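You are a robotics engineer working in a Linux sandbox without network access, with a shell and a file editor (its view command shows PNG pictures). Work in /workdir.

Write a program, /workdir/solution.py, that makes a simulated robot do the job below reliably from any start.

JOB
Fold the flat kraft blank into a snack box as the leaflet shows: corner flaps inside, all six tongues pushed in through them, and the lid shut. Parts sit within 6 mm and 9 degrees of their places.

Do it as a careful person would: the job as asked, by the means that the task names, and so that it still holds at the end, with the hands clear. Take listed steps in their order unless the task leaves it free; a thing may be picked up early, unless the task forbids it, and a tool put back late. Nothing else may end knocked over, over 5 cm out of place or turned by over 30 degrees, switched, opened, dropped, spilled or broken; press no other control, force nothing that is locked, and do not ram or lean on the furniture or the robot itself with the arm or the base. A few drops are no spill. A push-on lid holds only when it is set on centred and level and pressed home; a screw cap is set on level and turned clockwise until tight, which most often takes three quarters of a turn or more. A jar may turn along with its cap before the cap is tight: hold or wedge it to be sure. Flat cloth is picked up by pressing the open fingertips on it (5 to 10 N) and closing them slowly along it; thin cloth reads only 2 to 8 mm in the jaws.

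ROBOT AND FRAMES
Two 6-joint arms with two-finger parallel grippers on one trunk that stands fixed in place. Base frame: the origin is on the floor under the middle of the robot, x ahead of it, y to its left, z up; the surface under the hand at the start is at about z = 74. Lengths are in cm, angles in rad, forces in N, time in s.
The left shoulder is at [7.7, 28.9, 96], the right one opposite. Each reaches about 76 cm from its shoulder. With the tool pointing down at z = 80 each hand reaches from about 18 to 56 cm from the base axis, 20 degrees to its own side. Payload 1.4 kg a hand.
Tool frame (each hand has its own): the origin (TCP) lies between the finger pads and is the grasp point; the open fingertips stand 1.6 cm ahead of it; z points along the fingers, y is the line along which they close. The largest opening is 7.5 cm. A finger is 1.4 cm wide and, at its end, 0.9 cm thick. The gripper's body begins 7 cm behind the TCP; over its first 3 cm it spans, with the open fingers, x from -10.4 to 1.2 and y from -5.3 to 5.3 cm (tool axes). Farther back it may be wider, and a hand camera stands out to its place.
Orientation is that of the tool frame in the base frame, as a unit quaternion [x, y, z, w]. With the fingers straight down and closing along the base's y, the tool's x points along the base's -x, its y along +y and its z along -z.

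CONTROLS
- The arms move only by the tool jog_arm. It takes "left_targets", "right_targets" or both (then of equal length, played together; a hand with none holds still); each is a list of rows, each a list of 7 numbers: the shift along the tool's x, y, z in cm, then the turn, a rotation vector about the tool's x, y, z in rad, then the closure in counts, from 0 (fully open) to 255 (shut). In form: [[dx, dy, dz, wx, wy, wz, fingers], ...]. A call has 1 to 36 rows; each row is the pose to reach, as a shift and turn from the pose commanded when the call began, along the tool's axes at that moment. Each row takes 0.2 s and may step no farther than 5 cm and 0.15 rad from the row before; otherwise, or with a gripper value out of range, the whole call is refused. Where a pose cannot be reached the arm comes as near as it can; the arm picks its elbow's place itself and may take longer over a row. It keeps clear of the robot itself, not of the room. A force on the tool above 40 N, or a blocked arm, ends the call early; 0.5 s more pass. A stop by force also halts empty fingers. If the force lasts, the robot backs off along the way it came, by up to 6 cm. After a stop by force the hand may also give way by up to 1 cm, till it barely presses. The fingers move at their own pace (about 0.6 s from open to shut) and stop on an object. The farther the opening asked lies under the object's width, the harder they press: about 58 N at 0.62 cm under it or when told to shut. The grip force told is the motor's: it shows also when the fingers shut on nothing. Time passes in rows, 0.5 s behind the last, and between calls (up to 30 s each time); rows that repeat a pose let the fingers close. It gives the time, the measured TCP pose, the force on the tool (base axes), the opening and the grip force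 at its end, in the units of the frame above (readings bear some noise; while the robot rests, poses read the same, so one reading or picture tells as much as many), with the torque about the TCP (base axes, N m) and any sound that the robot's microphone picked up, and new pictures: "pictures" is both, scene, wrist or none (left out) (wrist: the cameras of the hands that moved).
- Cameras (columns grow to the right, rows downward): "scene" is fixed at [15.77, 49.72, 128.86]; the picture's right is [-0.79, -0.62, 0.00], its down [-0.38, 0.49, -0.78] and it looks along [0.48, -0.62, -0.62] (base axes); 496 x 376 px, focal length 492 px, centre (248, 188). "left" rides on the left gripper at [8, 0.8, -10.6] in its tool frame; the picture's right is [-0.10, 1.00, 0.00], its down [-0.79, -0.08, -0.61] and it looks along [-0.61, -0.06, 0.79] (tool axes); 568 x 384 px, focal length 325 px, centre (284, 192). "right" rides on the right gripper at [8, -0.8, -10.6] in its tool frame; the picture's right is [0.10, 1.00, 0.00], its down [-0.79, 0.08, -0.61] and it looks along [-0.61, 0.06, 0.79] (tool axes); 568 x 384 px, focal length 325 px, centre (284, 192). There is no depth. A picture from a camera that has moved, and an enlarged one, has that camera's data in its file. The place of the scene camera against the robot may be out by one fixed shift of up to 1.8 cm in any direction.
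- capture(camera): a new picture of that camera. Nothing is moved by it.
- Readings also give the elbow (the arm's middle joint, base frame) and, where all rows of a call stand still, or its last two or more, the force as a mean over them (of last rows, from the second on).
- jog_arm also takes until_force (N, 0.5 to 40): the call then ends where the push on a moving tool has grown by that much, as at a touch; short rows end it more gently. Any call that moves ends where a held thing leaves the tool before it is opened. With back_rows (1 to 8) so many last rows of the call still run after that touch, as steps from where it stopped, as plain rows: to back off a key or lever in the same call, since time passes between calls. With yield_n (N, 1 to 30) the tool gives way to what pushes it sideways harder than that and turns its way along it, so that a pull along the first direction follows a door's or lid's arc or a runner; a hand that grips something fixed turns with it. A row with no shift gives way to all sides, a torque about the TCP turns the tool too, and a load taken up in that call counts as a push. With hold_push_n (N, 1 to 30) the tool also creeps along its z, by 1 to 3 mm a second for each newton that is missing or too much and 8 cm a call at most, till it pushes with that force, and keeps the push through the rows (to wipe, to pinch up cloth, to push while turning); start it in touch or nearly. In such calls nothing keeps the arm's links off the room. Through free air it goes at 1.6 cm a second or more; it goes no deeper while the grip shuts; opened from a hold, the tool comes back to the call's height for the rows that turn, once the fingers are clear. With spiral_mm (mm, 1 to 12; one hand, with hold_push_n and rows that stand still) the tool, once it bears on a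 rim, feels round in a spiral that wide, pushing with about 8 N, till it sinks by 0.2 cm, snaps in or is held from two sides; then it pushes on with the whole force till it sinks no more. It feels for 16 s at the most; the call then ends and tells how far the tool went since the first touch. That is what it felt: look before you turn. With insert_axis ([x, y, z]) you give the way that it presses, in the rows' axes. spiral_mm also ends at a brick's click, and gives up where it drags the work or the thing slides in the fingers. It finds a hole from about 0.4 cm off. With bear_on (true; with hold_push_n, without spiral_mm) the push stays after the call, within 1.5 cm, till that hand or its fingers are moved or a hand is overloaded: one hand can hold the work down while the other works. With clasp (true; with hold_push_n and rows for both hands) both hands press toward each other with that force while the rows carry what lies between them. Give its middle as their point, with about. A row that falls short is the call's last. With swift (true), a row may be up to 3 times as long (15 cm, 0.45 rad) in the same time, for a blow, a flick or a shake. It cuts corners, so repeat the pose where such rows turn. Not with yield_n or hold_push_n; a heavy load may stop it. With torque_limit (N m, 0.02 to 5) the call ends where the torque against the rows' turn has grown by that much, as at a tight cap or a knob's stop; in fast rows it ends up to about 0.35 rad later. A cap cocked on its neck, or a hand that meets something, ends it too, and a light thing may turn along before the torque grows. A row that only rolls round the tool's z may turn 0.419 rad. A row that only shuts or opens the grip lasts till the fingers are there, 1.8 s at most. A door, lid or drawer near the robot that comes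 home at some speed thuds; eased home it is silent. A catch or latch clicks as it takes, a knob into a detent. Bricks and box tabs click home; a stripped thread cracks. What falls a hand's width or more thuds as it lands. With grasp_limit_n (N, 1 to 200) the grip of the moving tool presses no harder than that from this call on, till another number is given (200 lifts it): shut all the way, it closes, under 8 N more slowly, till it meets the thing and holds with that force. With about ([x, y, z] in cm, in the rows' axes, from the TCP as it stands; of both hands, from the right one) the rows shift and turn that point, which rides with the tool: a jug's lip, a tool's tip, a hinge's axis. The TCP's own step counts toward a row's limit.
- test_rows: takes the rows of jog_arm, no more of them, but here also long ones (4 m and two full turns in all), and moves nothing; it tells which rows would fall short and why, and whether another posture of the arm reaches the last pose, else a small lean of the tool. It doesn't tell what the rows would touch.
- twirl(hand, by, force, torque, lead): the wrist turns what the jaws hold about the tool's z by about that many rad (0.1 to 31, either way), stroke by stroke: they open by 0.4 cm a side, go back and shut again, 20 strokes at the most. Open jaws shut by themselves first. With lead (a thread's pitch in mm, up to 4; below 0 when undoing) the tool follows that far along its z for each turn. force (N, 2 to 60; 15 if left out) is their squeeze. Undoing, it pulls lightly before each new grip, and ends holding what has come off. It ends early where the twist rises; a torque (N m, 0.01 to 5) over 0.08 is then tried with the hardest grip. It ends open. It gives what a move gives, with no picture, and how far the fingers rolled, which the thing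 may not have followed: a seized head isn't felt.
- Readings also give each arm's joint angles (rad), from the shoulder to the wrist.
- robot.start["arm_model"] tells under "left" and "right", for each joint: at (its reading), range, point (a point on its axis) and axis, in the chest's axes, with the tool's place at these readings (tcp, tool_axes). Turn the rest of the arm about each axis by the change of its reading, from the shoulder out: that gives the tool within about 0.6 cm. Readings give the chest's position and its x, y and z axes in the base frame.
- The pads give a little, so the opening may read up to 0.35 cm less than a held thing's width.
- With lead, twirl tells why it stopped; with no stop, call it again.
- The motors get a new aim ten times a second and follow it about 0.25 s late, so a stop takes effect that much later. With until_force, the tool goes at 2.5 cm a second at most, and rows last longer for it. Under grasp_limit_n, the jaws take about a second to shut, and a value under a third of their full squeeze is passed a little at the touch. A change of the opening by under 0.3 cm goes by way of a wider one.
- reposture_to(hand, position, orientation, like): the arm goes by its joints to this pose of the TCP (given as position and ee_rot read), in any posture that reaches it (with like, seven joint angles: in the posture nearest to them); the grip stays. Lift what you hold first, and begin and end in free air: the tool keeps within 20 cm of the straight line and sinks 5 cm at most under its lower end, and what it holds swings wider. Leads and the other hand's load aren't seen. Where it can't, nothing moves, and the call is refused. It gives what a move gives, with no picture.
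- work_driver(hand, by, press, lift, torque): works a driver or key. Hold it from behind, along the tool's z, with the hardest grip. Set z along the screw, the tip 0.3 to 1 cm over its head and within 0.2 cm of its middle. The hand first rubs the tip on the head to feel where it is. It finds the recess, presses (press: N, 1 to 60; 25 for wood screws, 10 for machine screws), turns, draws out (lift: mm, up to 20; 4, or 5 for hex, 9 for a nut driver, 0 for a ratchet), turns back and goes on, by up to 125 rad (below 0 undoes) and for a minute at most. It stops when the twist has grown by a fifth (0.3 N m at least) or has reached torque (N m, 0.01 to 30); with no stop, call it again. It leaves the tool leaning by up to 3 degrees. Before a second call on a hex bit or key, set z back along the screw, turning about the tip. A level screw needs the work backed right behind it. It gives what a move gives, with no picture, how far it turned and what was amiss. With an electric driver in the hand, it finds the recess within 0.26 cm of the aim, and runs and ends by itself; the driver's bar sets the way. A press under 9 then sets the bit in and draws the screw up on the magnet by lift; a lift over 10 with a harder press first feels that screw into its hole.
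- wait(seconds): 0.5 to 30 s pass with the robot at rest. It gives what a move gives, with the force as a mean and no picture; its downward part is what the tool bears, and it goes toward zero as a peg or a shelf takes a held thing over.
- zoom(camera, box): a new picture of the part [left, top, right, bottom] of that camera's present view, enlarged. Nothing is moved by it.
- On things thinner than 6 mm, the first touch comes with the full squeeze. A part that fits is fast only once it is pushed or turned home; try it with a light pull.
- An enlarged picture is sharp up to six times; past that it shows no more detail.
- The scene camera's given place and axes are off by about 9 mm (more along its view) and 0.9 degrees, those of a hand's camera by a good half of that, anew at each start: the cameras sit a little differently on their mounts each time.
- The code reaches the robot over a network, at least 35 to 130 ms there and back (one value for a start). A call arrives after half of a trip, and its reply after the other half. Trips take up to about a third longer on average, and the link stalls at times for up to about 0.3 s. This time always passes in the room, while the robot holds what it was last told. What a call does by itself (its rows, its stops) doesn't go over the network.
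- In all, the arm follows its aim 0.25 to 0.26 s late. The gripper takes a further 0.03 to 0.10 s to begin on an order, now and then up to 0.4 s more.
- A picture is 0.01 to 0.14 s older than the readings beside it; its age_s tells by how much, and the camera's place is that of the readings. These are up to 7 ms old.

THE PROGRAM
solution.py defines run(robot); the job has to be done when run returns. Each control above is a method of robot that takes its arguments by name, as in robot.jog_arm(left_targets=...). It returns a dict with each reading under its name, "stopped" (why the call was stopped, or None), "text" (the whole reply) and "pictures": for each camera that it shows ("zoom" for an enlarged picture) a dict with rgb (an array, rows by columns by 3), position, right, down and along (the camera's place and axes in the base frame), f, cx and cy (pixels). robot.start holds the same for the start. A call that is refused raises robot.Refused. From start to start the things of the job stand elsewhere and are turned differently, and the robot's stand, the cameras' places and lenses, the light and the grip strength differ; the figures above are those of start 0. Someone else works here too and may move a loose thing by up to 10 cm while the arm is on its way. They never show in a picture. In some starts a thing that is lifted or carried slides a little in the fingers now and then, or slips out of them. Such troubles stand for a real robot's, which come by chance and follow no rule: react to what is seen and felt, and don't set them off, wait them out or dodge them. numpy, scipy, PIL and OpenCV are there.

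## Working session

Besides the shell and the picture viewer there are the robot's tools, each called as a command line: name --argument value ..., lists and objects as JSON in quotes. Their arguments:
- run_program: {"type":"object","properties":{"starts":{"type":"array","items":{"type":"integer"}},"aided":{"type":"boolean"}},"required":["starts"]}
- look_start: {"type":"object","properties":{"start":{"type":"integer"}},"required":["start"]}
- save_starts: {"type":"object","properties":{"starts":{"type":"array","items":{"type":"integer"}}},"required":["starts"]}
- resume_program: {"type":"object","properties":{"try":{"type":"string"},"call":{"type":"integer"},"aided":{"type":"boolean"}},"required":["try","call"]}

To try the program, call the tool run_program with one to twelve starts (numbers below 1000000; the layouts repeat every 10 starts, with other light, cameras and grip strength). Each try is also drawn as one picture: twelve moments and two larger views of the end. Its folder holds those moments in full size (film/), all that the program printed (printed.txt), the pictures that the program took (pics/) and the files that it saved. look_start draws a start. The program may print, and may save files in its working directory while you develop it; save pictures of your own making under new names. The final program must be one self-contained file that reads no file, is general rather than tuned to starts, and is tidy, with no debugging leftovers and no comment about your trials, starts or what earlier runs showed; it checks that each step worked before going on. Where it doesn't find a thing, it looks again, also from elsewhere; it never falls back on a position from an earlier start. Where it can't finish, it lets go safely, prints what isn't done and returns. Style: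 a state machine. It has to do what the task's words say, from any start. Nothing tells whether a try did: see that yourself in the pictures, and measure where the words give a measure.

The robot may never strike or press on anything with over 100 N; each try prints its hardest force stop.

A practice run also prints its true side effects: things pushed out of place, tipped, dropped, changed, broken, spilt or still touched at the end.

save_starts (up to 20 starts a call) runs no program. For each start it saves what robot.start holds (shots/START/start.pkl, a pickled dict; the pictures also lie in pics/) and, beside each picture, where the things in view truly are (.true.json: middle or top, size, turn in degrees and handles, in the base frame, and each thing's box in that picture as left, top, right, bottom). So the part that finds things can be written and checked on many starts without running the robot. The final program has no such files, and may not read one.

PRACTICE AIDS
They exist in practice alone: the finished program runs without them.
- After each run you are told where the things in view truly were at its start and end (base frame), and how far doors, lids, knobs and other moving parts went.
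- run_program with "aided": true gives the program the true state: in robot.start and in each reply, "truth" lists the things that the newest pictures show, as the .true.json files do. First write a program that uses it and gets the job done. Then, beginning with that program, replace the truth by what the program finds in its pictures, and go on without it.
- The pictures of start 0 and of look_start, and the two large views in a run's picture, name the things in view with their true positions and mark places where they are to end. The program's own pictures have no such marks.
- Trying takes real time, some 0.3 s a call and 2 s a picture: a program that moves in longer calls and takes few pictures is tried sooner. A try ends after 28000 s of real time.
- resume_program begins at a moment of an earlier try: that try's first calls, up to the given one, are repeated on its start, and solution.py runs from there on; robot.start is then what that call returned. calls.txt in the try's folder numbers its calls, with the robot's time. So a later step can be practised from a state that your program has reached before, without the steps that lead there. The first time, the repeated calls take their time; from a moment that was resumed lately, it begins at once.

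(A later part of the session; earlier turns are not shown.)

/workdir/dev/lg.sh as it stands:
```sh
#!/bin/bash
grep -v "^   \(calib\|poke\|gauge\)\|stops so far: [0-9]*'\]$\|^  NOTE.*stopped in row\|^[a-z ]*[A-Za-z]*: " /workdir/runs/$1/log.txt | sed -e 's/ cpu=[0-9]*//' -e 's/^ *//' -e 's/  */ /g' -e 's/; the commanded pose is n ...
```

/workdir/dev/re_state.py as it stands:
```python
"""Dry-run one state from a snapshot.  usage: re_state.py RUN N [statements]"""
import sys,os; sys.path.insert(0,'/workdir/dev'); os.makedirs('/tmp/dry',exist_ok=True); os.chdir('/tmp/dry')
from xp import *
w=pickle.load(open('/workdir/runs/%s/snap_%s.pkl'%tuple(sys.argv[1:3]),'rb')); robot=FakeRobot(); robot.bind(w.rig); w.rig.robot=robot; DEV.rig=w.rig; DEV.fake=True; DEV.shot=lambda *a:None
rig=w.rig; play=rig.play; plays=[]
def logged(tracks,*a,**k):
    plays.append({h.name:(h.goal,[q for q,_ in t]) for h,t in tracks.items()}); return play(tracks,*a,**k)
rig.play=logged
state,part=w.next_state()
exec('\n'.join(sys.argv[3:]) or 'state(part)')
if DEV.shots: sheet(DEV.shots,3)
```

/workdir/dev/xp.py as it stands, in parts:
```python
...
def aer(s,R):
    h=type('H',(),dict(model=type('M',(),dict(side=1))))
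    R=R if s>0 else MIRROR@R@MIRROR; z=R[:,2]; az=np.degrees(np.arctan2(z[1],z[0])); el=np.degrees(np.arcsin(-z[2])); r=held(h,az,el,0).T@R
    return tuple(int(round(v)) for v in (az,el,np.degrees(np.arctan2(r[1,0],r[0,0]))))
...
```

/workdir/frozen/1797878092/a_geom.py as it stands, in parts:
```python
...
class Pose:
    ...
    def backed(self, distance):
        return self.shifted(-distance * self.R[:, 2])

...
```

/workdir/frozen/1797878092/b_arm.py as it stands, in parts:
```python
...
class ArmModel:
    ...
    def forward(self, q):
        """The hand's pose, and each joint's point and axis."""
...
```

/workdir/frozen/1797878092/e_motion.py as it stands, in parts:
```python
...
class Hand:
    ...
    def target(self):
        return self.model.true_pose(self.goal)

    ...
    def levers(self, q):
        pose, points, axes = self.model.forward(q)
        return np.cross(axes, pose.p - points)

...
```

```bash
cd /workdir; cat > /tmp/lead.txt <<'E'
pr=rig.press
def press(h,f):
    q=h.goal; lead=h.levers(q)@np.array(f,float)/STIFFNESS; a,b=h.model.forward(q)[0].backed(TIP),h.model.forward(q+lead)[0].backed(TIP)
    if np.linalg.norm(f)>7: print('  press',h.name,np.round(f,1),aer(h.model.side,h.target.R),'shift %.2f angle %.3f'%a.gap(b),lead)
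    return pr(h,f)
rig.press=press; DEV.verbose=False; DEV.note=lambda *a:None
state(part)
E
for a in "071_start10 104" "071_start10 131" "071_start11 106" "071_start14 127" "071_start14 153" "071_start14 179" "071_start14 207" "071_start14 235"; do echo $a; python3 dev/re_state.py $a "$(cat /tmp/lead.txt)" 2>&1 | grep press; done; for s in 11 12 13 16 17 18; do n=$(grep -m1 "STATE.*frontflapR" runs/071_start$s/log.txt | cut -d' ' -f2); python3 dev/re_state.py 071_start$s $n "$(cat /tmp/lead.txt)" 2>&1 | grep press; done
```

```text
071_start10 104
  press left [ -0.  -0. -12.] (-45, 65, -30) shift 8.48 angle 0.224 [ 0.    0.09  0.05  0.09  0.04 -0.01]
071_start10 131
  press right [ -0.  -0. -12.] (-30, 45, 90) shift 12.19 angle 0.349 [ 0.    0.09  0.05  0.21 -0.05  0.04]
071_start11 106
071_start14 127
  press left [ -0.  -0. -12.] (-60, 55, -30) shift 8.60 angle 0.226 [ 0.    0.09  0.05  0.09  0.07 -0.01]
071_start14 153
  press right [ -0.  -0. -12.] (-10, 49, -20) shift 11.96 angle 0.321 [ 0.    0.1   0.06  0.16 -0.03 -0.01]
071_start14 179
  press left [ -0.  -0. -12.] (-90, 75, -90) shift 4.18 angle 0.102 [ 0.    0.06  0.03 -0.02  0.07 -0.01]
071_start14 207
  press right [ -0.  -0. -12.] (-30, 55, -30) shift 9.13 angle 0.271 [ 0.    0.07  0.05  0.15  0.   -0.01]
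071_start14 235
  press right [ -0.  -0. -12.] (-45, 65, -30) shift 8.35 angle 0.221 [ 0.    0.08  0.05  0.09  0.03 -0.01]
  press right [ -0.  -0. -12.] (-34, 41, 86) shift 14.07 angle 0.378 [ 0.    0.1   0.06  0.22 -0.04  0.04]
  press right [ -0.  -0. -12.] (-34, 43, 91) shift 13.90 angle 0.373 [ 0.    0.1   0.06  0.21 -0.05  0.04]
  press right [ -0.  -0. -12.] (-30, 45, 90) shift 12.58 angle 0.343 [ 0.    0.09  0.06  0.19 -0.06  0.04]
  press right [ -0.  -0. -12.] (-30, 45, 90) shift 12.12 angle 0.350 [ 0.    0.08  0.05  0.21 -0.04  0.04]
  press right [ -0.  -0. -12.] (-30, 45, 90) shift 12.47 angle 0.358 [ 0.    0.09  0.05  0.22 -0.05  0.04]
  press right [ -0.  -0. -12.] (-30, 45, 90) shift 12.73 angle 0.354 [ 0.    0.09  0.05  0.21 -0.05  0.04]
```

```bash
cd /workdir; dev/lg.sh 071_start15 | head -8 | cut -c1-420; for s in 11 12 13 16 17 18; do echo $s; dev/lg.sh 071_start$s | grep -v "look_again\|frontflapR\|find\|calibrate\|^$" | head -4 | cut -c1-260; done
```

```text
0 find t=0; found [254 525] [ 49.92 -11.9 74.03]; TROUBLE 1 the blank is not to be seen < find; 
5 find t=18; found [257 625] [ 48.91 -13.65 74.03]; TROUBLE 8 the blank is not to be seen < find; 
12 find t=61; found [859 863] [ 49.71 -12.33 74.03]; 
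17 calibrate t=87; sight (856, 873) [0.06 0.15 0.01]; TABLE edge 37.0 end 20.0 foot 70.2 slope -0.01 low 310 ymax -28.0; 
91 place t=273; drag right wallL 19 -9.6; SEEN 116 t=351 (1740, 1826) [48.1 -2.7] 90.6 lid=-11 lip=63(12); 
116 set_corner_flap frontflapL t=351; edge 3 -0.16 0.0; begun -0.01 -0.15; risen -0.4 0.75; SEEN 144 t=436 (1433, 1465) [48. -2.7] 91.3 front=5 frontflapL=90; 
144 set_corner_flap frontflapR t=436; TROUBLE 148 stopped in row 9 (right hand): the arm was blocked (hand on something outside) < set_corner_flap set_upright fold pin press play; 
11
80 place t=228; drag right wallL 19 -10.5; SEEN 107 t=309 (1707, 1799) [52.7 8.3] 89.5 lid=-11 lip=60(12); 
107 set_corner_flap frontflapL t=309; pick R (6, 50, 8) 4.0/1.4; edge 3 -0.1 -0.1; begun 0.04 -0.27; risen 1.21 0.21; SEEN 135 t=399 (1401, 1430) [52.6 8.4] 90.0 front=5; 
172 place t=495; drag right wallL 19 -10.4; SEEN 198 t=569 (1771, 1811) [52.9 8.3] 88.9; 
236 place t=639; drag right wallL 19 -10.5; SEEN 262 t=700 (1731, 1785) [52.9 8.4] 89.4; 
12
77 place t=211; drag right wallL 19 -10.5; SEEN 101 t=293 (1398, 1756) [52.6 8.3] 89.7 lid=1(-10) lip=84(12) skirtL=5(12) skirtR=16(12); 
101 set_corner_flap frontflapL t=293; pick R (6, 50, 8) 4.0/1.4; edge 3 0.42 0.04; begun -0.24 -0.06; risen -1.25 0.25; SEEN 129 t=383 (1241, 1359) [52.6 8.3] 90.0 front=5 lid=0(-10) frontflapL=4 skirtL=6(12) skirtR=17(12); 
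129 set_corner_flap frontflapL t=383; pick R (6, 50, 8) 4.0/1.4; edge 3 0.03 -0.03; begun 0.1 -0.21; risen -0.4 1.33; SEEN 156 t=466 (1239, 1372) [52.6 8.3] 90.1 lid=1(-10) skirtL=6(12) skirtR=20(12); 
212 place t=588; drag right wallL 19 -10.4; SEEN 238 t=658 (1077, 1298) [53. 8.3] 88.6 lid=99(-10) lip=-4(12) backflapL=1 skirtL=3(12) skirtR=123(12) lidflapR=128(0); 
13
80 place t=225; drag right wallL 13 -7.1; SEEN 107 t=314 (1706, 1744) [48.4 9.1] 62.6; 
107 place t=314; drag right wallL 19 -10.5; SEEN 129 t=389 (1784, 1810) [48.5 9.2] 89.8; 
129 set_corner_flap frontflapL t=389; edge 3 -0.01 -0.07; begun -0.0 -0.14; risen 1.08 0.56; SEEN 156 t=478 (1380, 1407) [48.4 9.2] 89.9 front=6; 
210 place t=610; drag left wallR 19 -10.5; SEEN 235 t=670 (1804, 1832) [48.4 8.2] 88.9 lid=-1; 
16
79 place t=211; drag right wallL 19 -10.5; SEEN 102 t=282 (1718, 1740) [48.5 -2.2] 90.4 lid=-8; 
102 set_corner_flap frontflapL t=282; edge 3 0.1 -0.09; begun 0.03 0.15; risen -0.42 0.84; SEEN 128 t=368 (1384, 1406) [48.4 -2.2] 91.2 front=5; 
202 place t=533; drag right wallL 19 -10.6; SEEN 228 t=598 (1757, 1772) [48.8 -2.7] 88.6 lid=-9; 
17
78 place t=227; drag right front 11 -4.8; SEEN 102 t=300 (1623, 1650) [47.7 0.7] 47.9; 
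102 place t=300; drag right wallL 19 -10.2; SEEN 127 t=381 (1830, 1865) [48.3 0.7] 90.5 lidflapL=1; 
127 set_corner_flap frontflapL t=381; edge 3 -0.18 -0.11; begun 0.03 0.03; risen -0.2 0.47; SEEN 155 t=469 (1416, 1448) [48. 0.8] 91.1; 
191 place t=561; drag right wallL 19 -10.6; SEEN 216 t=625 (1852, 1896) [49. 0.1] 88.2 lid=-0; 
18
79 place t=222; drag right wallL 17 -8.1; SEEN 104 t=305 (1741, 1765) [48.1 5.8] 81.5 lid=-8; 
104 place t=305; drag right wallL 19 -10.5; SEEN 128 t=381 (1784, 1810) [48.7 5.7] 89.9; 
128 set_corner_flap frontflapL t=381; edge 3 -0.05 -0.09; begun 0.01 -0.02; risen 0.85 0.69; SEEN 155 t=465 (1420, 1438) [48.6 5.6] 90.6 front=5; 
209 place t=594; drag right wallL 19 -10.5; SEEN 236 t=655 (1789, 1828) [48.9 5.4] 88.6 lid=-8; 
```

```bash
cd /workdir; ls; wc -l src/*.py; ls dev; ls runs 2>/dev/null | tail -30
```

```text
dev
frozen
pics
runs
shots
solution.py
src
start0
    88 src/a_geom.py
   104 src/b_arm.py
   149 src/c_card.py
   257 src/d_vision.py
    91 src/devhook.py
   182 src/e_motion.py
   103 src/f_calib.py
   230 src/g_plan.py
   526 src/h_work.py
   383 src/i_job.py
  2113 total
__pycache__
an_cal.py
an_err.py
an_tip.py
clear_data.pkl
clear_samples.pkl
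clearlib.py
des.py
devkit.py
dry.py
dry2.py
exp_flap.py
exp_hook.py
exp_latch.py
exp_place.py
exp_side.py
fit0.py
fit_clear.py
fit_clear2.py
gen_clear.py
go.py
kin.py
lg.sh
model.py
mont.py
ops.py
pr.sh
re_seen.py
re_state.py
rob.py
s069.py
scan.py
seen.py
top.py
viz.py
xp.py
060_start7
061_start7
062_start7
063_start7
064_start7
065_start7
066_start7
067_start7
068_start7
069_start10
069_start11
069_start12
069_start13
069_start14
069_start15
069_start16
069_start17
069_start18
069_start19
070_start13
071_start10
071_start11
071_start12
071_start13
071_start14
071_start15
071_start16
071_start17
071_start18
071_start19
```

```bash
cd /workdir; cat src/a_*.py src/b_*.py
```

```text
from devhook import DEV  # DEV
from collections import Counter
from contextlib import suppress
from copy import copy
from itertools import product

import cv2
import numpy as np
from scipy.ndimage import gaussian_filter1d, maximum_filter
from scipy.sparse.csgraph import dijkstra
from scipy.spatial.transform import Rotation
from scipy.stats import siegelslopes

# ---------------------------------------------------------------- geometry

X, Y, Z = np.eye(3)
TABLE = 74.0


def vec(*parts):
    return np.array(parts, float)


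def unit(v):
    v = np.asarray(v, float)
    return v / np.linalg.norm(v)


def skew(v):
    return np.array([[0, -v[2], v[1]], [v[2], 0, -v[0]], [-v[1], v[0], 0.0]])


def rot(v):
    """The rotation matrix of a rotation vector."""
    angle = np.linalg.norm(v)
    if angle < 1e-12:
        return np.eye(3)
    k = skew(np.asarray(v) / angle)
    return np.eye(3) + np.sin(angle) * k + (1 - np.cos(angle)) * k @ k


def rotvec(matrix):
    return Rotation.from_matrix(matrix).as_rotvec()


def turn(axis, degrees):
    return rot(unit(axis) * np.radians(degrees))


class Pose:
    """A rigid frame. `a @ b` chains frames, or carries points out of frame a."""

    def __init__(self, p=(0, 0, 0), R=np.eye(3)):
        self.p, self.R = np.array(p, float), np.array(R, float)

    def __matmul__(self, other):
        if isinstance(other, Pose):
            return Pose(self.p + self.R @ other.p, self.R @ other.R)
        return np.asarray(other, float) @ self.R.T + self.p

    def inv(self):
        return Pose(-self.R.T @ self.p, self.R.T)

    def shifted(self, by):
        return Pose(self.p + by, self.R)

    def backed(self, distance):
        return self.shifted(-distance * self.R[:, 2])

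    def toward(self, other, share):
        return Pose(self.p + share * (other.p - self.p), self.R @ rot(share * rotvec(self.R.T @ other.R)))

    def gap(self, other):
        return np.linalg.norm(other.p - self.p), np.linalg.norm(rotvec(self.R.T @ other.R))


def hinge(point, axis, degrees):
    R = turn(axis, degrees)
    return Pose(point - R @ point, R)


def aim(z, x=None, y=None):
    """Tool axes with the fingers along z, and x or y as near as can be to the one given."""
    z = unit(z)
    if x is None:
        x = np.cross(y, z)
    x = unit(x - z * np.dot(x, z))
    return np.c_[x, np.cross(z, x), z]
from a_geom import *  # DEV

# ---------------------------------------------------------------- arm model

TIP = 1.6  # Hand poses in this program are those of the fingertips, this far ahead of the TCP.
JOINT_LOW = vec(-2.583, -1.536, 0.035, -1.536, 0.035, -2.059)
JOINT_HIGH = vec(3.019, 2.059, 3.054, 1.536, 3.107, 2.059)
JOINT_SQUARE = vec(0, 0, np.pi / 2, np.pi / 2, np.pi / 2, 0)
UPPER_ARM, FOREARM, FOREARM_RISE, WRIST_DROP = 26.4, 24.5, 6.0, 7.4
WRIST_IN_HAND = vec(-4.4, 0, -16.625 - TIP)
LINK_MASS = vec(0, 1.47, 0.98, 0.47, 0.4, 0.6)
DOWN = np.diag([-1.0, 1, -1])

# What is calibrated: joint zeros, shift and turn of the arm's foot, sag per N m, shift and turn of the camera.
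ZEROS, FOOT, SAG, MOUNT = slice(0, 6), slice(6, 12), slice(12, 16), slice(16, 22)
CAL_MEAN = np.r_[np.zeros(12), np.radians([0.05, 0.05, 0.5, 0.3]), np.zeros(6)]
CAL_SPREAD = np.r_[np.radians([1.5, 1.5, 1.5, 3, 3, 3]), 1, 1, 0.7, np.radians([0.6, 0.8, 0.5]),
                   np.radians([0.1, 0.15, 0.3, 0.3]), 0.4, 0.4, 0.7, np.radians([0.7, 0.7, 0.7])]


class ArmModel:
    """Kinematics of one arm, both as its motors read and, after calibration, as it truly is."""

    def __init__(self, side):
        self.side = side
        y = 30.0 * side
        self.points = np.array([[6, y, 91.9], [8, y, 96], [8, y, 122.4],
                                [32.5, y, 128.4], [36.45, y, 121], [32.5, y, 117.5]])
        self.axes = np.array([-side * Z, Y, Y, Y, side * X, side * Z])
        self.square = Pose((28.1, y, 104.375 - TIP), DOWN)
        self.cal = CAL_MEAN.copy()
        self.mount = Pose()

    def forward(self, q):
        """The hand's pose, and each joint's point and axis."""
        R, t, points, axes = np.eye(3), np.zeros(3), [], []
        for point, axis, angle in zip(self.points, self.axes, q - JOINT_SQUARE):
            points.append(R @ point + t)
            axes.append(R @ axis)
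            step = rot(axis * angle)
            R, t = R @ step, t + R @ (point - step @ point)
        return Pose(t, R) @ self.square, np.array(points), np.array(axes)

    def inverse(self, p, R):
        """Joint angles for hand places p and axes R, one or many. They are NaN beyond the arm's length."""
        wrist = p + R @ WRIST_IN_HAND - vec(6, 30 * self.side, 96)
        swing = np.arctan2(wrist[..., 1], wrist[..., 0])
        c, s = np.cos(swing)[..., None], np.sin(swing)[..., None]
        ahead, aside, above = c * R[..., 0, :] + s * R[..., 1, :], c * R[..., 1, :] - s * R[..., 0, :], R[..., 2, :]
        pitch, yaw = np.arctan2(-ahead[..., 2], -above[..., 2]), np.arcsin(np.clip(aside[..., 2], -1, 1))
        lead = np.cos(pitch)[..., None] * ahead - np.sin(pitch)[..., None] * above
        out = np.hypot(wrist[..., 0], wrist[..., 1]) - 2 + WRIST_DROP * np.sin(pitch)
        up = wrist[..., 2] + WRIST_DROP * np.cos(pitch)
        fore, span = np.hypot(FOREARM, FOREARM_RISE), np.hypot(out, up)
        with np.errstate(invalid="ignore"):
            elbow = np.arccos((UPPER_ARM ** 2 + fore ** 2 - span ** 2) / (2 * UPPER_ARM * fore))
            shoulder = np.arctan2(out, up) - np.arcsin(fore * np.sin(elbow) / span)
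        bend = np.pi / 2 - elbow + np.arctan2(FOREARM_RISE, FOREARM)
        roll = np.arctan2(-lead[..., 1], -lead[..., 0])
        return JOINT_SQUARE + np.stack([-self.side * swing, shoulder, bend, pitch - shoulder - bend,
                                        self.side * yaw, self.side * roll], -1)

    def load(self, q):
        """Gravity's torque on joints 2 to 5."""
        pose, points, axes = self.forward(q)
        centres = np.array([points[0], (points[1] + points[2]) / 2, (points[2] + points[3]) / 2,
                            points[4], points[5], pose @ (-4, 0, -10.6)])
        return np.array([-0.0981 * np.cross(LINK_MASS[j:] @ (centres[j:] - points[j]), Z) @ axes[j]
                         for j in range(1, 5)])

    def slack(self, q):
        return self.cal[ZEROS] + np.r_[0, self.cal[SAG] * (self.load(q) - vec(10.5, 4.8, 0, 0)), 0]

    def foot(self):
        R = rot(self.cal[FOOT][3:])
        return Pose(self.points[0] - R @ self.points[0] + self.cal[FOOT][:3], R)

    def true_pose(self, q):
        return self.foot() @ self.forward(q + self.slack(q))[0]

    def joints_for(self, pose, margin=0.03):
        """The motor angles that truly bring the hand to a pose, or None."""
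        pose = self.foot().inv() @ pose
        q = self.inverse(pose.p, pose.R)
        if np.isnan(q).any():
            return None
        q = q - self.slack(q - self.cal[ZEROS])
        return q if np.all(q > JOINT_LOW + margin) and np.all(q < JOINT_HIGH - margin) else None

    def camera_in_hand(self):
        return Pose(self.mount.p + self.cal[MOUNT][:3], rot(self.cal[MOUNT][3:]) @ self.mount.R)

    def camera(self, q):
        return self.true_pose(q) @ self.camera_in_hand()

    def camera_slopes(self, q):
        """How the camera shifts and turns, in base axes, with each calibrated number."""
        hand, points, axes = self.forward(q + self.slack(q))
        eye = hand @ self.camera_in_hand().p
        joints = np.r_[np.cross(axes, eye - points).T, axes.T]
        none = np.zeros((3, 3))
        foot = np.block([[np.eye(3), -skew(eye - self.points[0])], [none, np.eye(3)]])
        sag = joints[:, 1:5] * (self.load(q) - vec(10.5, 4.8, 0, 0))
        return np.c_[joints, foot, sag, np.block([[hand.R, none], [none, hand.R]])]
```

```bash
cd /workdir; cat src/c_*.py src/d_*.py
```

```text
from b_arm import *  # DEV

# ---------------------------------------------------------------- the card

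# The blank's plan, in cm: the origin is the middle of the floor, x runs to the right wall, y to the lid.
# Each part has its parent, a point of its crease, the way it lies from there and its rectangle.
PARTS = {
    "back": (None, (0, 0), (0, 0), (-6.77, 6.77, 5.7, 12.1)),
    "floor": ("back", (0, 5.7), (0, -1), (-6.9, 6.9, -5.7, 5.7)),
    "front": ("floor", (0, -5.7), (0, -1), (-6.77, 6.77, -12.0, -5.7)),
    "lid": ("back", (0, 12.1), (0, 1), (-7.53, 7.53, 12.1, 23.9)),
    "lip": ("lid", (0, 23.9), (0, 1), (-7.38, 7.38, 23.9, 26.8)),
}
SIDES = {"L": -1, "R": 1}
HOLES, TONGUES = {}, {}


def d_shape(middle, way, width, length):
    """The outline of a hole or tongue, from the middle of its straight side."""
    middle, way, radius = vec(*middle), vec(*way), width / 2
    across = vec(way[1], -way[0]) * radius
    arc = [middle + way * (length - radius + radius * np.sin(a)) + across * np.cos(a)
           for a in np.linspace(0, np.pi, 9)]
    return np.array([middle + across] + arc + [middle - across])


def add_side(n, s):
    for name, parent, near, far, low, high in (
            ("wall", "floor", 6.9, 13.2, -5.7, 5.7), ("frontflap", "front", 6.77, 12.27, -11.9, -5.85),
            ("backflap", "back", 6.77, 10.17, 5.85, 11.9), ("skirt", "lid", 7.53, 10.43, 12.4, 23.88),
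            ("lidflap", "lip", 7.38, 11.0, 24.02, 26.77)):
        PARTS[name + n] = (parent, (s * near, (low + high) / 2), (s, 0), (*sorted((s * near, s * far)), low, high))
    for name, parent, x, y, width, length in (
            ("fronttongue", "wall", 12.37, -3.9, 1.84, 1.71), ("backtongue", "wall", 12.37, 3.9, 1.84, 1.71),
            ("lidtongue", "skirt", 9.86, 21.72, 1.46, 1.35)):
        PARTS[name + n] = (parent + n, (s * x, y), (-s, 0), None)
        TONGUES[name + n] = d_shape((s * x, y), (-s, 0), width, length)
    HOLES["frontflap" + n] = d_shape((s * 8.57, -11.39), (0, 1), 2.1, 2.04)
    HOLES["backflap" + n] = d_shape((s * 8.57, 11.39), (0, -1), 2.1, 2.04)
    HOLES["lidflap" + n] = d_shape((s * 9.54, 26.37), (0, -1), 1.7, 1.65)


for side_name, side_sign in SIDES.items():
    add_side(side_name, side_sign)
NAMES = list(PARTS)
PANELS = [name for name in NAMES if PARTS[name][3]]
AS_CUT = dict.fromkeys(NAMES, 0.0) | dict.fromkeys(("front", "wallL", "wallR", "skirtL", "skirtR", "lip"), 12.0)


def creases_to(name):
    return [name] + creases_to(PARTS[name][0]) if PARTS[name][0] else []


MOVED_BY = np.array([[crease in creases_to(name) for crease in NAMES] for name in NAMES], float)


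class Card:
    """The card's state: the pose of its back wall's plane and the angle of every crease, in degrees."""

    def __init__(self, pose, angles):
        self.pose, self.angles = pose, dict(angles)
        self.frames, self.creases = {"back": pose}, {"back": (pose.p, np.zeros(3))}
        for name in NAMES[1:]:
            parent, point, way, _ = PARTS[name]
            point, axis, frame = vec(*point, 0), vec(way[1], -way[0], 0), self.frames[parent]
            self.frames[name] = frame @ hinge(point, axis, angles[name])
            self.creases[name] = (frame @ point, frame.R @ axis)

    def folded(self, **angles):
        return Card(self.pose, self.angles | angles)

    def moved(self, pose):
        return Card(pose, self.angles)

    def upright(self):
        """Whether the box stands on its floor, rather than lying on its back wall."""
        return self.pose.R[2, 1] > 0.7

    def at(self, name, point, off=0.0):
        """Where a point of a part is, or a point so far off its inner face."""
        return self.frames[name] @ (*point, off)

    def corners(self, name):
        x0, x1, y0, y1 = PARTS[name][3]
        return self.frames[name] @ [(x0, y0, 0), (x1, y0, 0), (x1, y1, 0), (x0, y1, 0)]

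    def hides(self, eye, points, margin=0.12):
        """Which points lie behind a panel, seen from the eye."""
        hidden = np.zeros(len(points), bool)
        for name in PANELS:
            x0, x1, y0, y1 = PARTS[name][3]
            back = self.frames[name].inv()
            start, ends = back @ eye, back @ points
            crossing = (start[2] * ends[:, 2] < 0) & (np.abs(ends[:, 2]) > 0.06)
            share = start[2] / np.where(crossing, start[2] - ends[:, 2], 1)
            x, y = (start[:2] + (ends[:, :2] - start[:2]) * share[:, None]).T
            hidden |= crossing & (x > x0 - margin) & (x < x1 + margin) & (y > y0 - margin) & (y < y1 + margin)
        return hidden

    def edge_points(self):
        """Points along all edges and creases, and the direction of the line at each."""
        R = np.array([self.frames[name].R for name in NAMES])[EDGE_PART]
        p = np.array([self.frames[name].p for name in NAMES])[EDGE_PART]
        return np.einsum("nij,nj->ni", R, EDGE_POINT) + p, np.einsum("nij,nj->ni", R, EDGE_WAY)

    def free_edges(self):
        """Which edge points show as a step in brightness rather than as a dark groove."""
        bent = np.array([name in TONGUES and self.angles[name] > 12 for name in NAMES])
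        return (EDGE_KIND == RIM) | bent[EDGE_OWNER]


RIM, CREASE, SLIT = range(3)


def trace_edges():
    rows = []

    def line(name, a, b, kind, trim=0.0, owner=None):
        a, b = vec(*a, 0), vec(*b, 0)
        length = np.linalg.norm(b - a) - 2 * trim
        count = max(1, round(length / 0.35))
        rows.extend((NAMES.index(name), NAMES.index(owner or name), kind,
                     *(a + unit(b - a) * (trim + (k + 0.5) * length / count)), *unit(b - a)) for k in range(count))

    def on_crease(name, middle, axis):
        _, point, way, _ = PARTS[name]
        return way[axis] != 0 and abs(middle[axis] - point[axis]) < 0.01

    for name in PANELS:
        x0, x1, y0, y1 = PARTS[name][3]
        ring = [(x0, y0), (x1, y0), (x1, y1), (x0, y1), (x0, y0)]
        for a, b in zip(ring, ring[1:]):
            middle, axis = (vec(*a) + b) / 2, int(a[1] == b[1])
            if on_crease(name, middle, axis):
                line(name, a, b, CREASE, 0.12)
            elif not any(PARTS[child][0] == name and on_crease(child, middle, axis) for child in PANELS):
                line(name, a, b, RIM, 0.12)
    for name, outline in HOLES.items():
        for a, b in zip(outline, np.roll(outline, 1, 0)):
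            line(name, a, b, RIM)
    for name, outline in TONGUES.items():
        for a, b in zip(outline, outline[1:]):
            line(name, a, b, SLIT)
            line(PARTS[name][0], b, a, SLIT, owner=name)
    rows = np.array(rows)
    return *rows[:, :3].astype(int).T, rows[:, 3:6], rows[:, 6:]


EDGE_PART, EDGE_OWNER, EDGE_KIND, EDGE_POINT, EDGE_WAY = trace_edges()
from c_card import *  # DEV

# ---------------------------------------------------------------- seeing

STILL = (0, 0, 0, 0, 0, 0)
DARK = 80  # The robot is darker than this, and grey where shaded card is brown.


def stated_pose(picture):
    u, _, v = np.linalg.svd(np.c_[picture["right"], picture["down"], picture["along"]])
    return Pose(picture["position"], u @ v)


class View:
    """A picture and the pose of its camera."""

    def __init__(self, picture, pose):
        self.rgb, self.pose, self.prior = picture["rgb"], pose, pose
        self.f, self.centre = picture["f"], vec(picture["cx"], picture["cy"]) - 0.5
        self.size = vec(*self.rgb.shape[1::-1])
        self.tone = np.log(self.rgb.astype("f4") + 12)
        smooth = cv2.blur(self.rgb, (3, 3)).astype("f4")
        robot = (smooth.max(2) < DARK) & (smooth[..., 0] < 1.35 * smooth[..., 2] + 3)
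        self.dark = cv2.dilate(cv2.erode(robot.astype("u1"), np.ones((3, 3))), np.ones((9, 9))) > 0
        self.fields = {}

    def project(self, points):
        """Pixels, and the points in the camera's axes."""
        seen = (points - self.pose.p) @ self.pose.R
        return self.centre + self.f * seen[..., :2] / np.maximum(seen[..., 2:], 1), seen

    def inside(self, pixels, seen, border=3):
        return np.all((pixels > border) & (pixels < self.size - 1 - border), -1) & (seen[..., 2] > 2)

    def lines(self, card):
        """Of the card's edge points that face this camera: number, place, pixel, direction, place in the camera."""
        points, ways = card.edge_points()
        index = np.flatnonzero(~card.hides(self.pose.p, points))
        pixels, seen = self.project(points[index])
        along = self.project(points[index] + 0.05 * ways[index])[0] - pixels
        return index, points[index], pixels, along / (np.linalg.norm(along, axis=1)[:, None] + 1e-9), seen

    def read(self, image, pixels):
        return cv2.remap(image, pixels[..., 0].astype("f4"), pixels[..., 1].astype("f4"),
                         cv2.INTER_LINEAR, borderMode=cv2.BORDER_REPLICATE)

    def edge_field(self, blur):
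        """The direction of the edges at each pixel, as the cosine and sine of twice its angle."""
        if blur not in self.fields:
            smooth = cv2.GaussianBlur(self.tone, (0, 0), 1.2)
            gx, gy = cv2.Sobel(smooth, cv2.CV_32F, 1, 0) / 8, cv2.Sobel(smooth, cv2.CV_32F, 0, 1) / 8
            xx, yy, xy = (gx * gx).sum(2), (gy * gy).sum(2), (gx * gy).sum(2)
            field = np.stack([yy - xx, -2 * xy], -1) / (xx + yy + 2e-4)[..., None]
            field[self.dark] = 0
            self.fields[blur] = cv2.GaussianBlur(field, (0, 0), blur) - cv2.GaussianBlur(field, (0, 0), 5 * blur)
        return self.fields[blur]

    def agreement(self, points, ways, blur, toll):
        """How well lines through the points lie on edges of the picture. Each point in open view costs a toll."""
        pixels, seen = self.project(points)
        du, dv = np.moveaxis(self.project(points + 0.05 * ways)[0] - pixels, -1, 0)
        u, v = np.moveaxis(np.clip(pixels + 0.5, 0, self.size - 1).astype(int), -1, 0)
        field = self.edge_field(blur)[v, u]
        value = (field[..., 0] * (du * du - dv * dv) + field[..., 1] * 2 * du * dv) / (du * du + dv * dv + 1e-9)
        return ((value - toll) * (self.inside(pixels, seen) & ~self.dark[v, u])).sum(-1)

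    def align(self, card, reach=60):
        """Turn and shift the camera so that the card's lines lie roughly on those of the picture."""
        half = reach // 2
        field = cv2.resize(self.edge_field(1.5), None, fx=0.5, fy=0.5, interpolation=cv2.INTER_AREA)
        shape, field = field.shape, np.pad(field, ((half, half), (half, half), (0, 0)))
        _, _, pixels, along, seen = self.lines(card)
        angle, best = np.arctan2(along[:, 1], along[:, 0]), (-np.inf,)
        for roll in np.radians(np.arange(-7.5, 7.6, 1.5)):
            for scale in (0.94, 0.97, 1, 1.03, 1.06):
                moved = (pixels - self.centre) @ rot(Z * roll)[:2, :2].T * scale + self.centre
                ok = self.inside(moved, seen)
                cells, twice = (moved[ok] / 2).astype(int), 2 * (angle[ok] + roll)
                stencil = np.zeros(shape, "f4")
                np.add.at(stencil, (cells[:, 1], cells[:, 0]), np.c_[np.cos(twice), np.sin(twice)])
                _, score, _, (u, v) = cv2.minMaxLoc(cv2.matchTemplate(field, stencil, cv2.TM_CCORR))
                best = max(best, (score, roll, scale, 2 * (u - half), 2 * (v - half)))
        _, roll, scale, du, dv = best
        self.pose = self.pose @ Pose(R=rot(vec(dv / self.f, -du / self.f, -roll)))
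        self.pose = self.prior = self.pose.backed(np.median(seen[:, 2]) * (1 / scale - 1))

    def match(self, card, reach):
        """Look across each line of the card for the picture's edge, within reach pixels."""
        lines = self.lines(card)
        index, points, pixels, along, seen = (item[self.inside(lines[2], lines[4])] for item in lines)
        if not len(index):
            return None
        across, steps = np.c_[-along[:, 1], along[:, 0]], np.arange(-reach - 4, reach + 4.01, 0.5)
        rays = pixels[:, None] + steps[:, None] * across[:, None]
        profile = sum(self.read(self.tone, rays + k * along[:, None]) for k in (-1.5, 0, 1.5)) / 3
        dark = self.read(self.dark.astype("f4"), rays) > 0.5
        step = 2 * np.linalg.norm(gaussian_filter1d(profile, 1.6, axis=1, order=1), axis=2)
        groove = 12 * gaussian_filter1d(profile.mean(2), 2.4, axis=1, order=2)
        strength = np.where(card.free_edges()[index, None], step, groove)
        before, at, after, steps = strength[:, :-2], strength[:, 1:-1], strength[:, 2:], steps[1:-1]
        peak = (at > before) & (at >= after) & (at > 0.008) & ~dark[:, 1:-1] & (np.abs(steps) <= reach)
        trust = np.where(peak, at / (np.abs(at) + 0.03), 0)
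        pick = np.arange(len(index)), (trust * np.exp(-0.85 * (steps / reach) ** 2)).argmax(1)
        bend = np.minimum(before[pick] - 2 * at[pick] + after[pick], -1e-9)
        offset = steps[pick[1]] + 0.5 * np.clip(0.5 * (before[pick] - after[pick]) / bend, -0.5, 0.5)
        slope = np.c_[across, -(across * seen[:, :2]).sum(1) / seen[:, 2]] * self.f / seen[:, 2:]
        return dict(index=index, points=points, slope=slope @ self.pose.R.T, offset=offset, trust=trust[pick],
                    open=~dark[:, dark.shape[1] // 2], scale=self.f / seen[:, 2])


class Fit:
    """Fits the card's pose and creases, and the cameras' poses, to the edges in some views.

    Each is held to its first value within a spread: cm and degrees for poses, degrees for creases."""

    def __init__(self, card, views, pose_spread, crease_spread, view_spread, reaches=(10, 7, 5, 3, 3, 2)):
        self.prior, self.card, self.views = card, card, [copy(view) for view in views]
        in_radians = vec(1, 1, 1, *np.radians([1, 1, 1]))
        spread = np.r_[vec(*pose_spread) * in_radians, np.radians([crease_spread.get(n, 0) for n in NAMES]),
                       np.tile(vec(*view_spread) * in_radians, len(views))]
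        self.weight = 1 / np.maximum(spread, 1e-5) ** 2
        for reach in reaches:
            self.step(reach)
        self.matches = [view.match(self.card, 2) for view in self.views]

    def drift(self):
        def apart(now, then):
            return np.r_[now.p - then.p, rotvec(now.R @ then.R.T)]
        return np.concatenate([apart(self.card.pose, self.prior.pose),
                               np.radians([self.card.angles[n] - self.prior.angles[n] for n in NAMES])]
                              + [apart(view.pose, view.prior) for view in self.views])

    def step(self, reach):
        card, first = self.card, 6 + len(NAMES)
        pivots, axes = (np.array([card.creases[name][k] for name in NAMES]) for k in (0, 1))
        blocks = [np.zeros((0, len(self.weight) + 3))]
        for k, view in enumerate(self.views):
            found = view.match(card, reach)
            if found is None:
                continue
            slope, points = found["slope"], found["points"]
            rows = np.zeros((len(slope), len(self.weight)))
            rows[:, :6] = np.c_[slope, np.cross(points - card.pose.p, slope)]
            rows[:, 6:first] = ((np.cross(points, slope) @ axes.T - slope @ np.cross(axes, pivots).T)
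                                * MOVED_BY[EDGE_PART[found["index"]]])
            rows[:, first + 6 * k:first + 6 * k + 6] = -np.c_[slope, np.cross(points - view.pose.p, slope)]
            noise = np.hypot(max(0.35 * reach, 0.6), 0.025 * found["scale"])
            blocks.append(np.c_[rows, found["offset"], found["trust"], noise])
        table = np.vstack(blocks)
        rows, (offset, trust, noise) = table[:, :-3], table[:, -3:].T
        drift, change = self.drift(), np.zeros(len(self.weight))
        for _ in range(5):
            weight = 0.25 * trust / (noise ** 2 + 2 * (offset - rows @ change) ** 2)
            self.information = rows.T @ (rows * weight[:, None]) + np.diag(self.weight)
            change = np.linalg.solve(self.information, rows.T @ (weight * offset) - self.weight * drift)
        self.card = Card(Pose(card.pose.p + change[:3], rot(change[3:6]) @ card.pose.R),
                         {n: card.angles[n] + np.degrees(d) for n, d in zip(NAMES, change[6:first])})
        for view, d in zip(self.views, change[first:].reshape(-1, 6)):
            view.pose = Pose(view.pose.p + d[:3], rot(d[3:]) @ view.pose.R)

    def support(self, names=NAMES):
        """How many of the edge points of these parts lie on an edge, and how many are in open view."""
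        hits = shown = 0
        for found in filter(None, self.matches):
            mine = np.isin(EDGE_PART[found["index"]], [NAMES.index(name) for name in names]) & found["open"]
            hits += np.sum(mine & (found["trust"] > 0) & (np.abs(found["offset"]) < 0.8 + 0.03 * found["scale"]))
            shown += np.sum(mine)
        return int(hits), int(shown)

    def merit(self):
        hits, shown = self.support()
        return hits - 0.6 * shown

    def share(self, names=NAMES):
        hits, shown = self.support(names)
        return hits / shown if shown else 0.0


def scan_crease(card, name, views):
    """The card with one crease at the angle that the pictures bear out best."""
    mine = MOVED_BY[EDGE_PART, NAMES.index(name)] > 0

    def score(folded):
        points, ways = (item[mine] for item in folded.edge_points())
        shown = [~folded.hides(view.pose.p, points) for view in views]
        return sum(view.agreement(points[k], ways[k], 1.5, 0.15) for view, k in zip(views, shown))

    return max((card.folded(**{name: angle}) for angle in range(0, 135, 2)), key=score)


def search_table(card, views, reach, swing, count=4):
    """The likeliest places of the card within a reach in cm and a swing in degrees of where it was."""
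    points, ways = card.edge_points()
    middle, steps = points.mean(0), np.arange(-reach, reach + 0.1, 0.7)
    shifts = np.stack(np.meshgrid(steps, steps, [0]), -1).reshape(-1, 3)
    shown = [np.flatnonzero(~card.hides(view.pose.p, points))[::4] for view in views]
    turns = [hinge(middle, Z, angle) for angle in np.arange(-swing, swing + 1, 3)]
    scores = np.array([sum(view.agreement(way @ points[k] + shifts[:, None], ways[k] @ way.R.T, 4, 0.03)
                           for view, k in zip(views, shown)) for way in turns])
    peaks = np.argwhere(scores == maximum_filter(scores.reshape(len(turns), len(steps), -1), 5).reshape(scores.shape))
    peaks = peaks[np.argsort(-scores[tuple(peaks.T)])[:count]]
    return [card.moved(turns[i].shifted(shifts[j]) @ card.pose) for i, j in peaks]


def find_card(card, view, swing):
    """The card, anywhere round where it is expected, in a view whose camera is only roughly known."""
    guesses = search_table(card, [view], 18, swing)
    return max((Fit(guess, [view], (2, 2, 0, 0, 0, 6), {}, (0.7, 0.7, 1, 1, 1, 1)) for guess in guesses), key=Fit.merit)


def mend(fit, refine, doubtful, others=()):
    """Try other angles for the doubtful creases, and for those of the others that the pictures do not bear out."""
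    for name in NAMES[1:]:
        hits, shown = fit.support([name])
        if name in doubtful or (name in others and shown >= 10 and hits < 0.8 * shown):
            other = scan_crease(fit.card, name, fit.views)
            if abs(other.angles[name] - fit.card.angles[name]) > 2:
                other = refine(other)
                fit = other if other.merit() > fit.merit() + 8 * (name not in doubtful) else fit
    return fit


def recognise(card, views, doubtful=(), slack=(0.03, 0.1)):
    """Fit the card to some views, starting from how it is expected to be. The cameras have slack in cm and degrees."""
    spread = (0.5, 0.5, 0.1, 2, 2, 3) if card.upright() else (0.5, 0.5, 0.03, 0.3, 0.3, 3)

    def refine(guess):
        return Fit(guess, views, spread, dict.fromkeys(PANELS[1:], 4), np.repeat(slack, 3))

    best = refine(card)
    if best.share() > 0.6:
        best = mend(best, refine, doubtful, PANELS)
    if best.share() < 0.85:
        guesses = [best] + [refine(guess) for guess in search_table(card, views, 12, 36)]
        best = mend(max(guesses, key=Fit.merit), refine, doubtful, PANELS)
    return best


def gauge_tongue(card, tongue, view, free=(), most=135):
    """A tongue's angle in an enlarged view of it, or 0 where nothing stands out of its opening."""
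    view.align(card)
    fit = Fit(card, [view], STILL, dict.fromkeys(free, 3), (0.3, 0.3, 0.3, 1, 1, 1), (20, 14, 10, 7, 5))
    card, view = fit.card, fit.views[0]
    outline = np.pad(TONGUES[tongue], ((0, 0), (0, 1)))
    rim = view.project(card.frames[PARTS[tongue][0]] @ outline)[0]
    view.dark = view.dark | (cv2.polylines(np.zeros(view.dark.shape, "u1"), [rim.astype("i4")], True, 1, 16) > 0)
    view.fields = {}
    ways = np.repeat(np.diff(outline, axis=0), 5, 0)
    points = np.repeat(outline[:-1], 5, 0) + ways * np.resize(np.arange(0.1, 1, 0.2), len(ways))[:, None]
    angles, scores = np.arange(10, most), []
    for angle in angles:
        folded = card.folded(**{tongue: angle})
        frame = folded.frames[tongue]
        shown = ~folded.hides(view.pose.p, frame @ points, 0)
        scores.append(view.agreement((frame @ points)[shown], ways[shown] @ frame.R.T, 3, 0.05))
    DEV.note("gauge", tongue, angles[np.argmax(scores)], max(scores))  # DEV
    return angles[np.argmax(scores)] if max(scores) > 4 else 0
```

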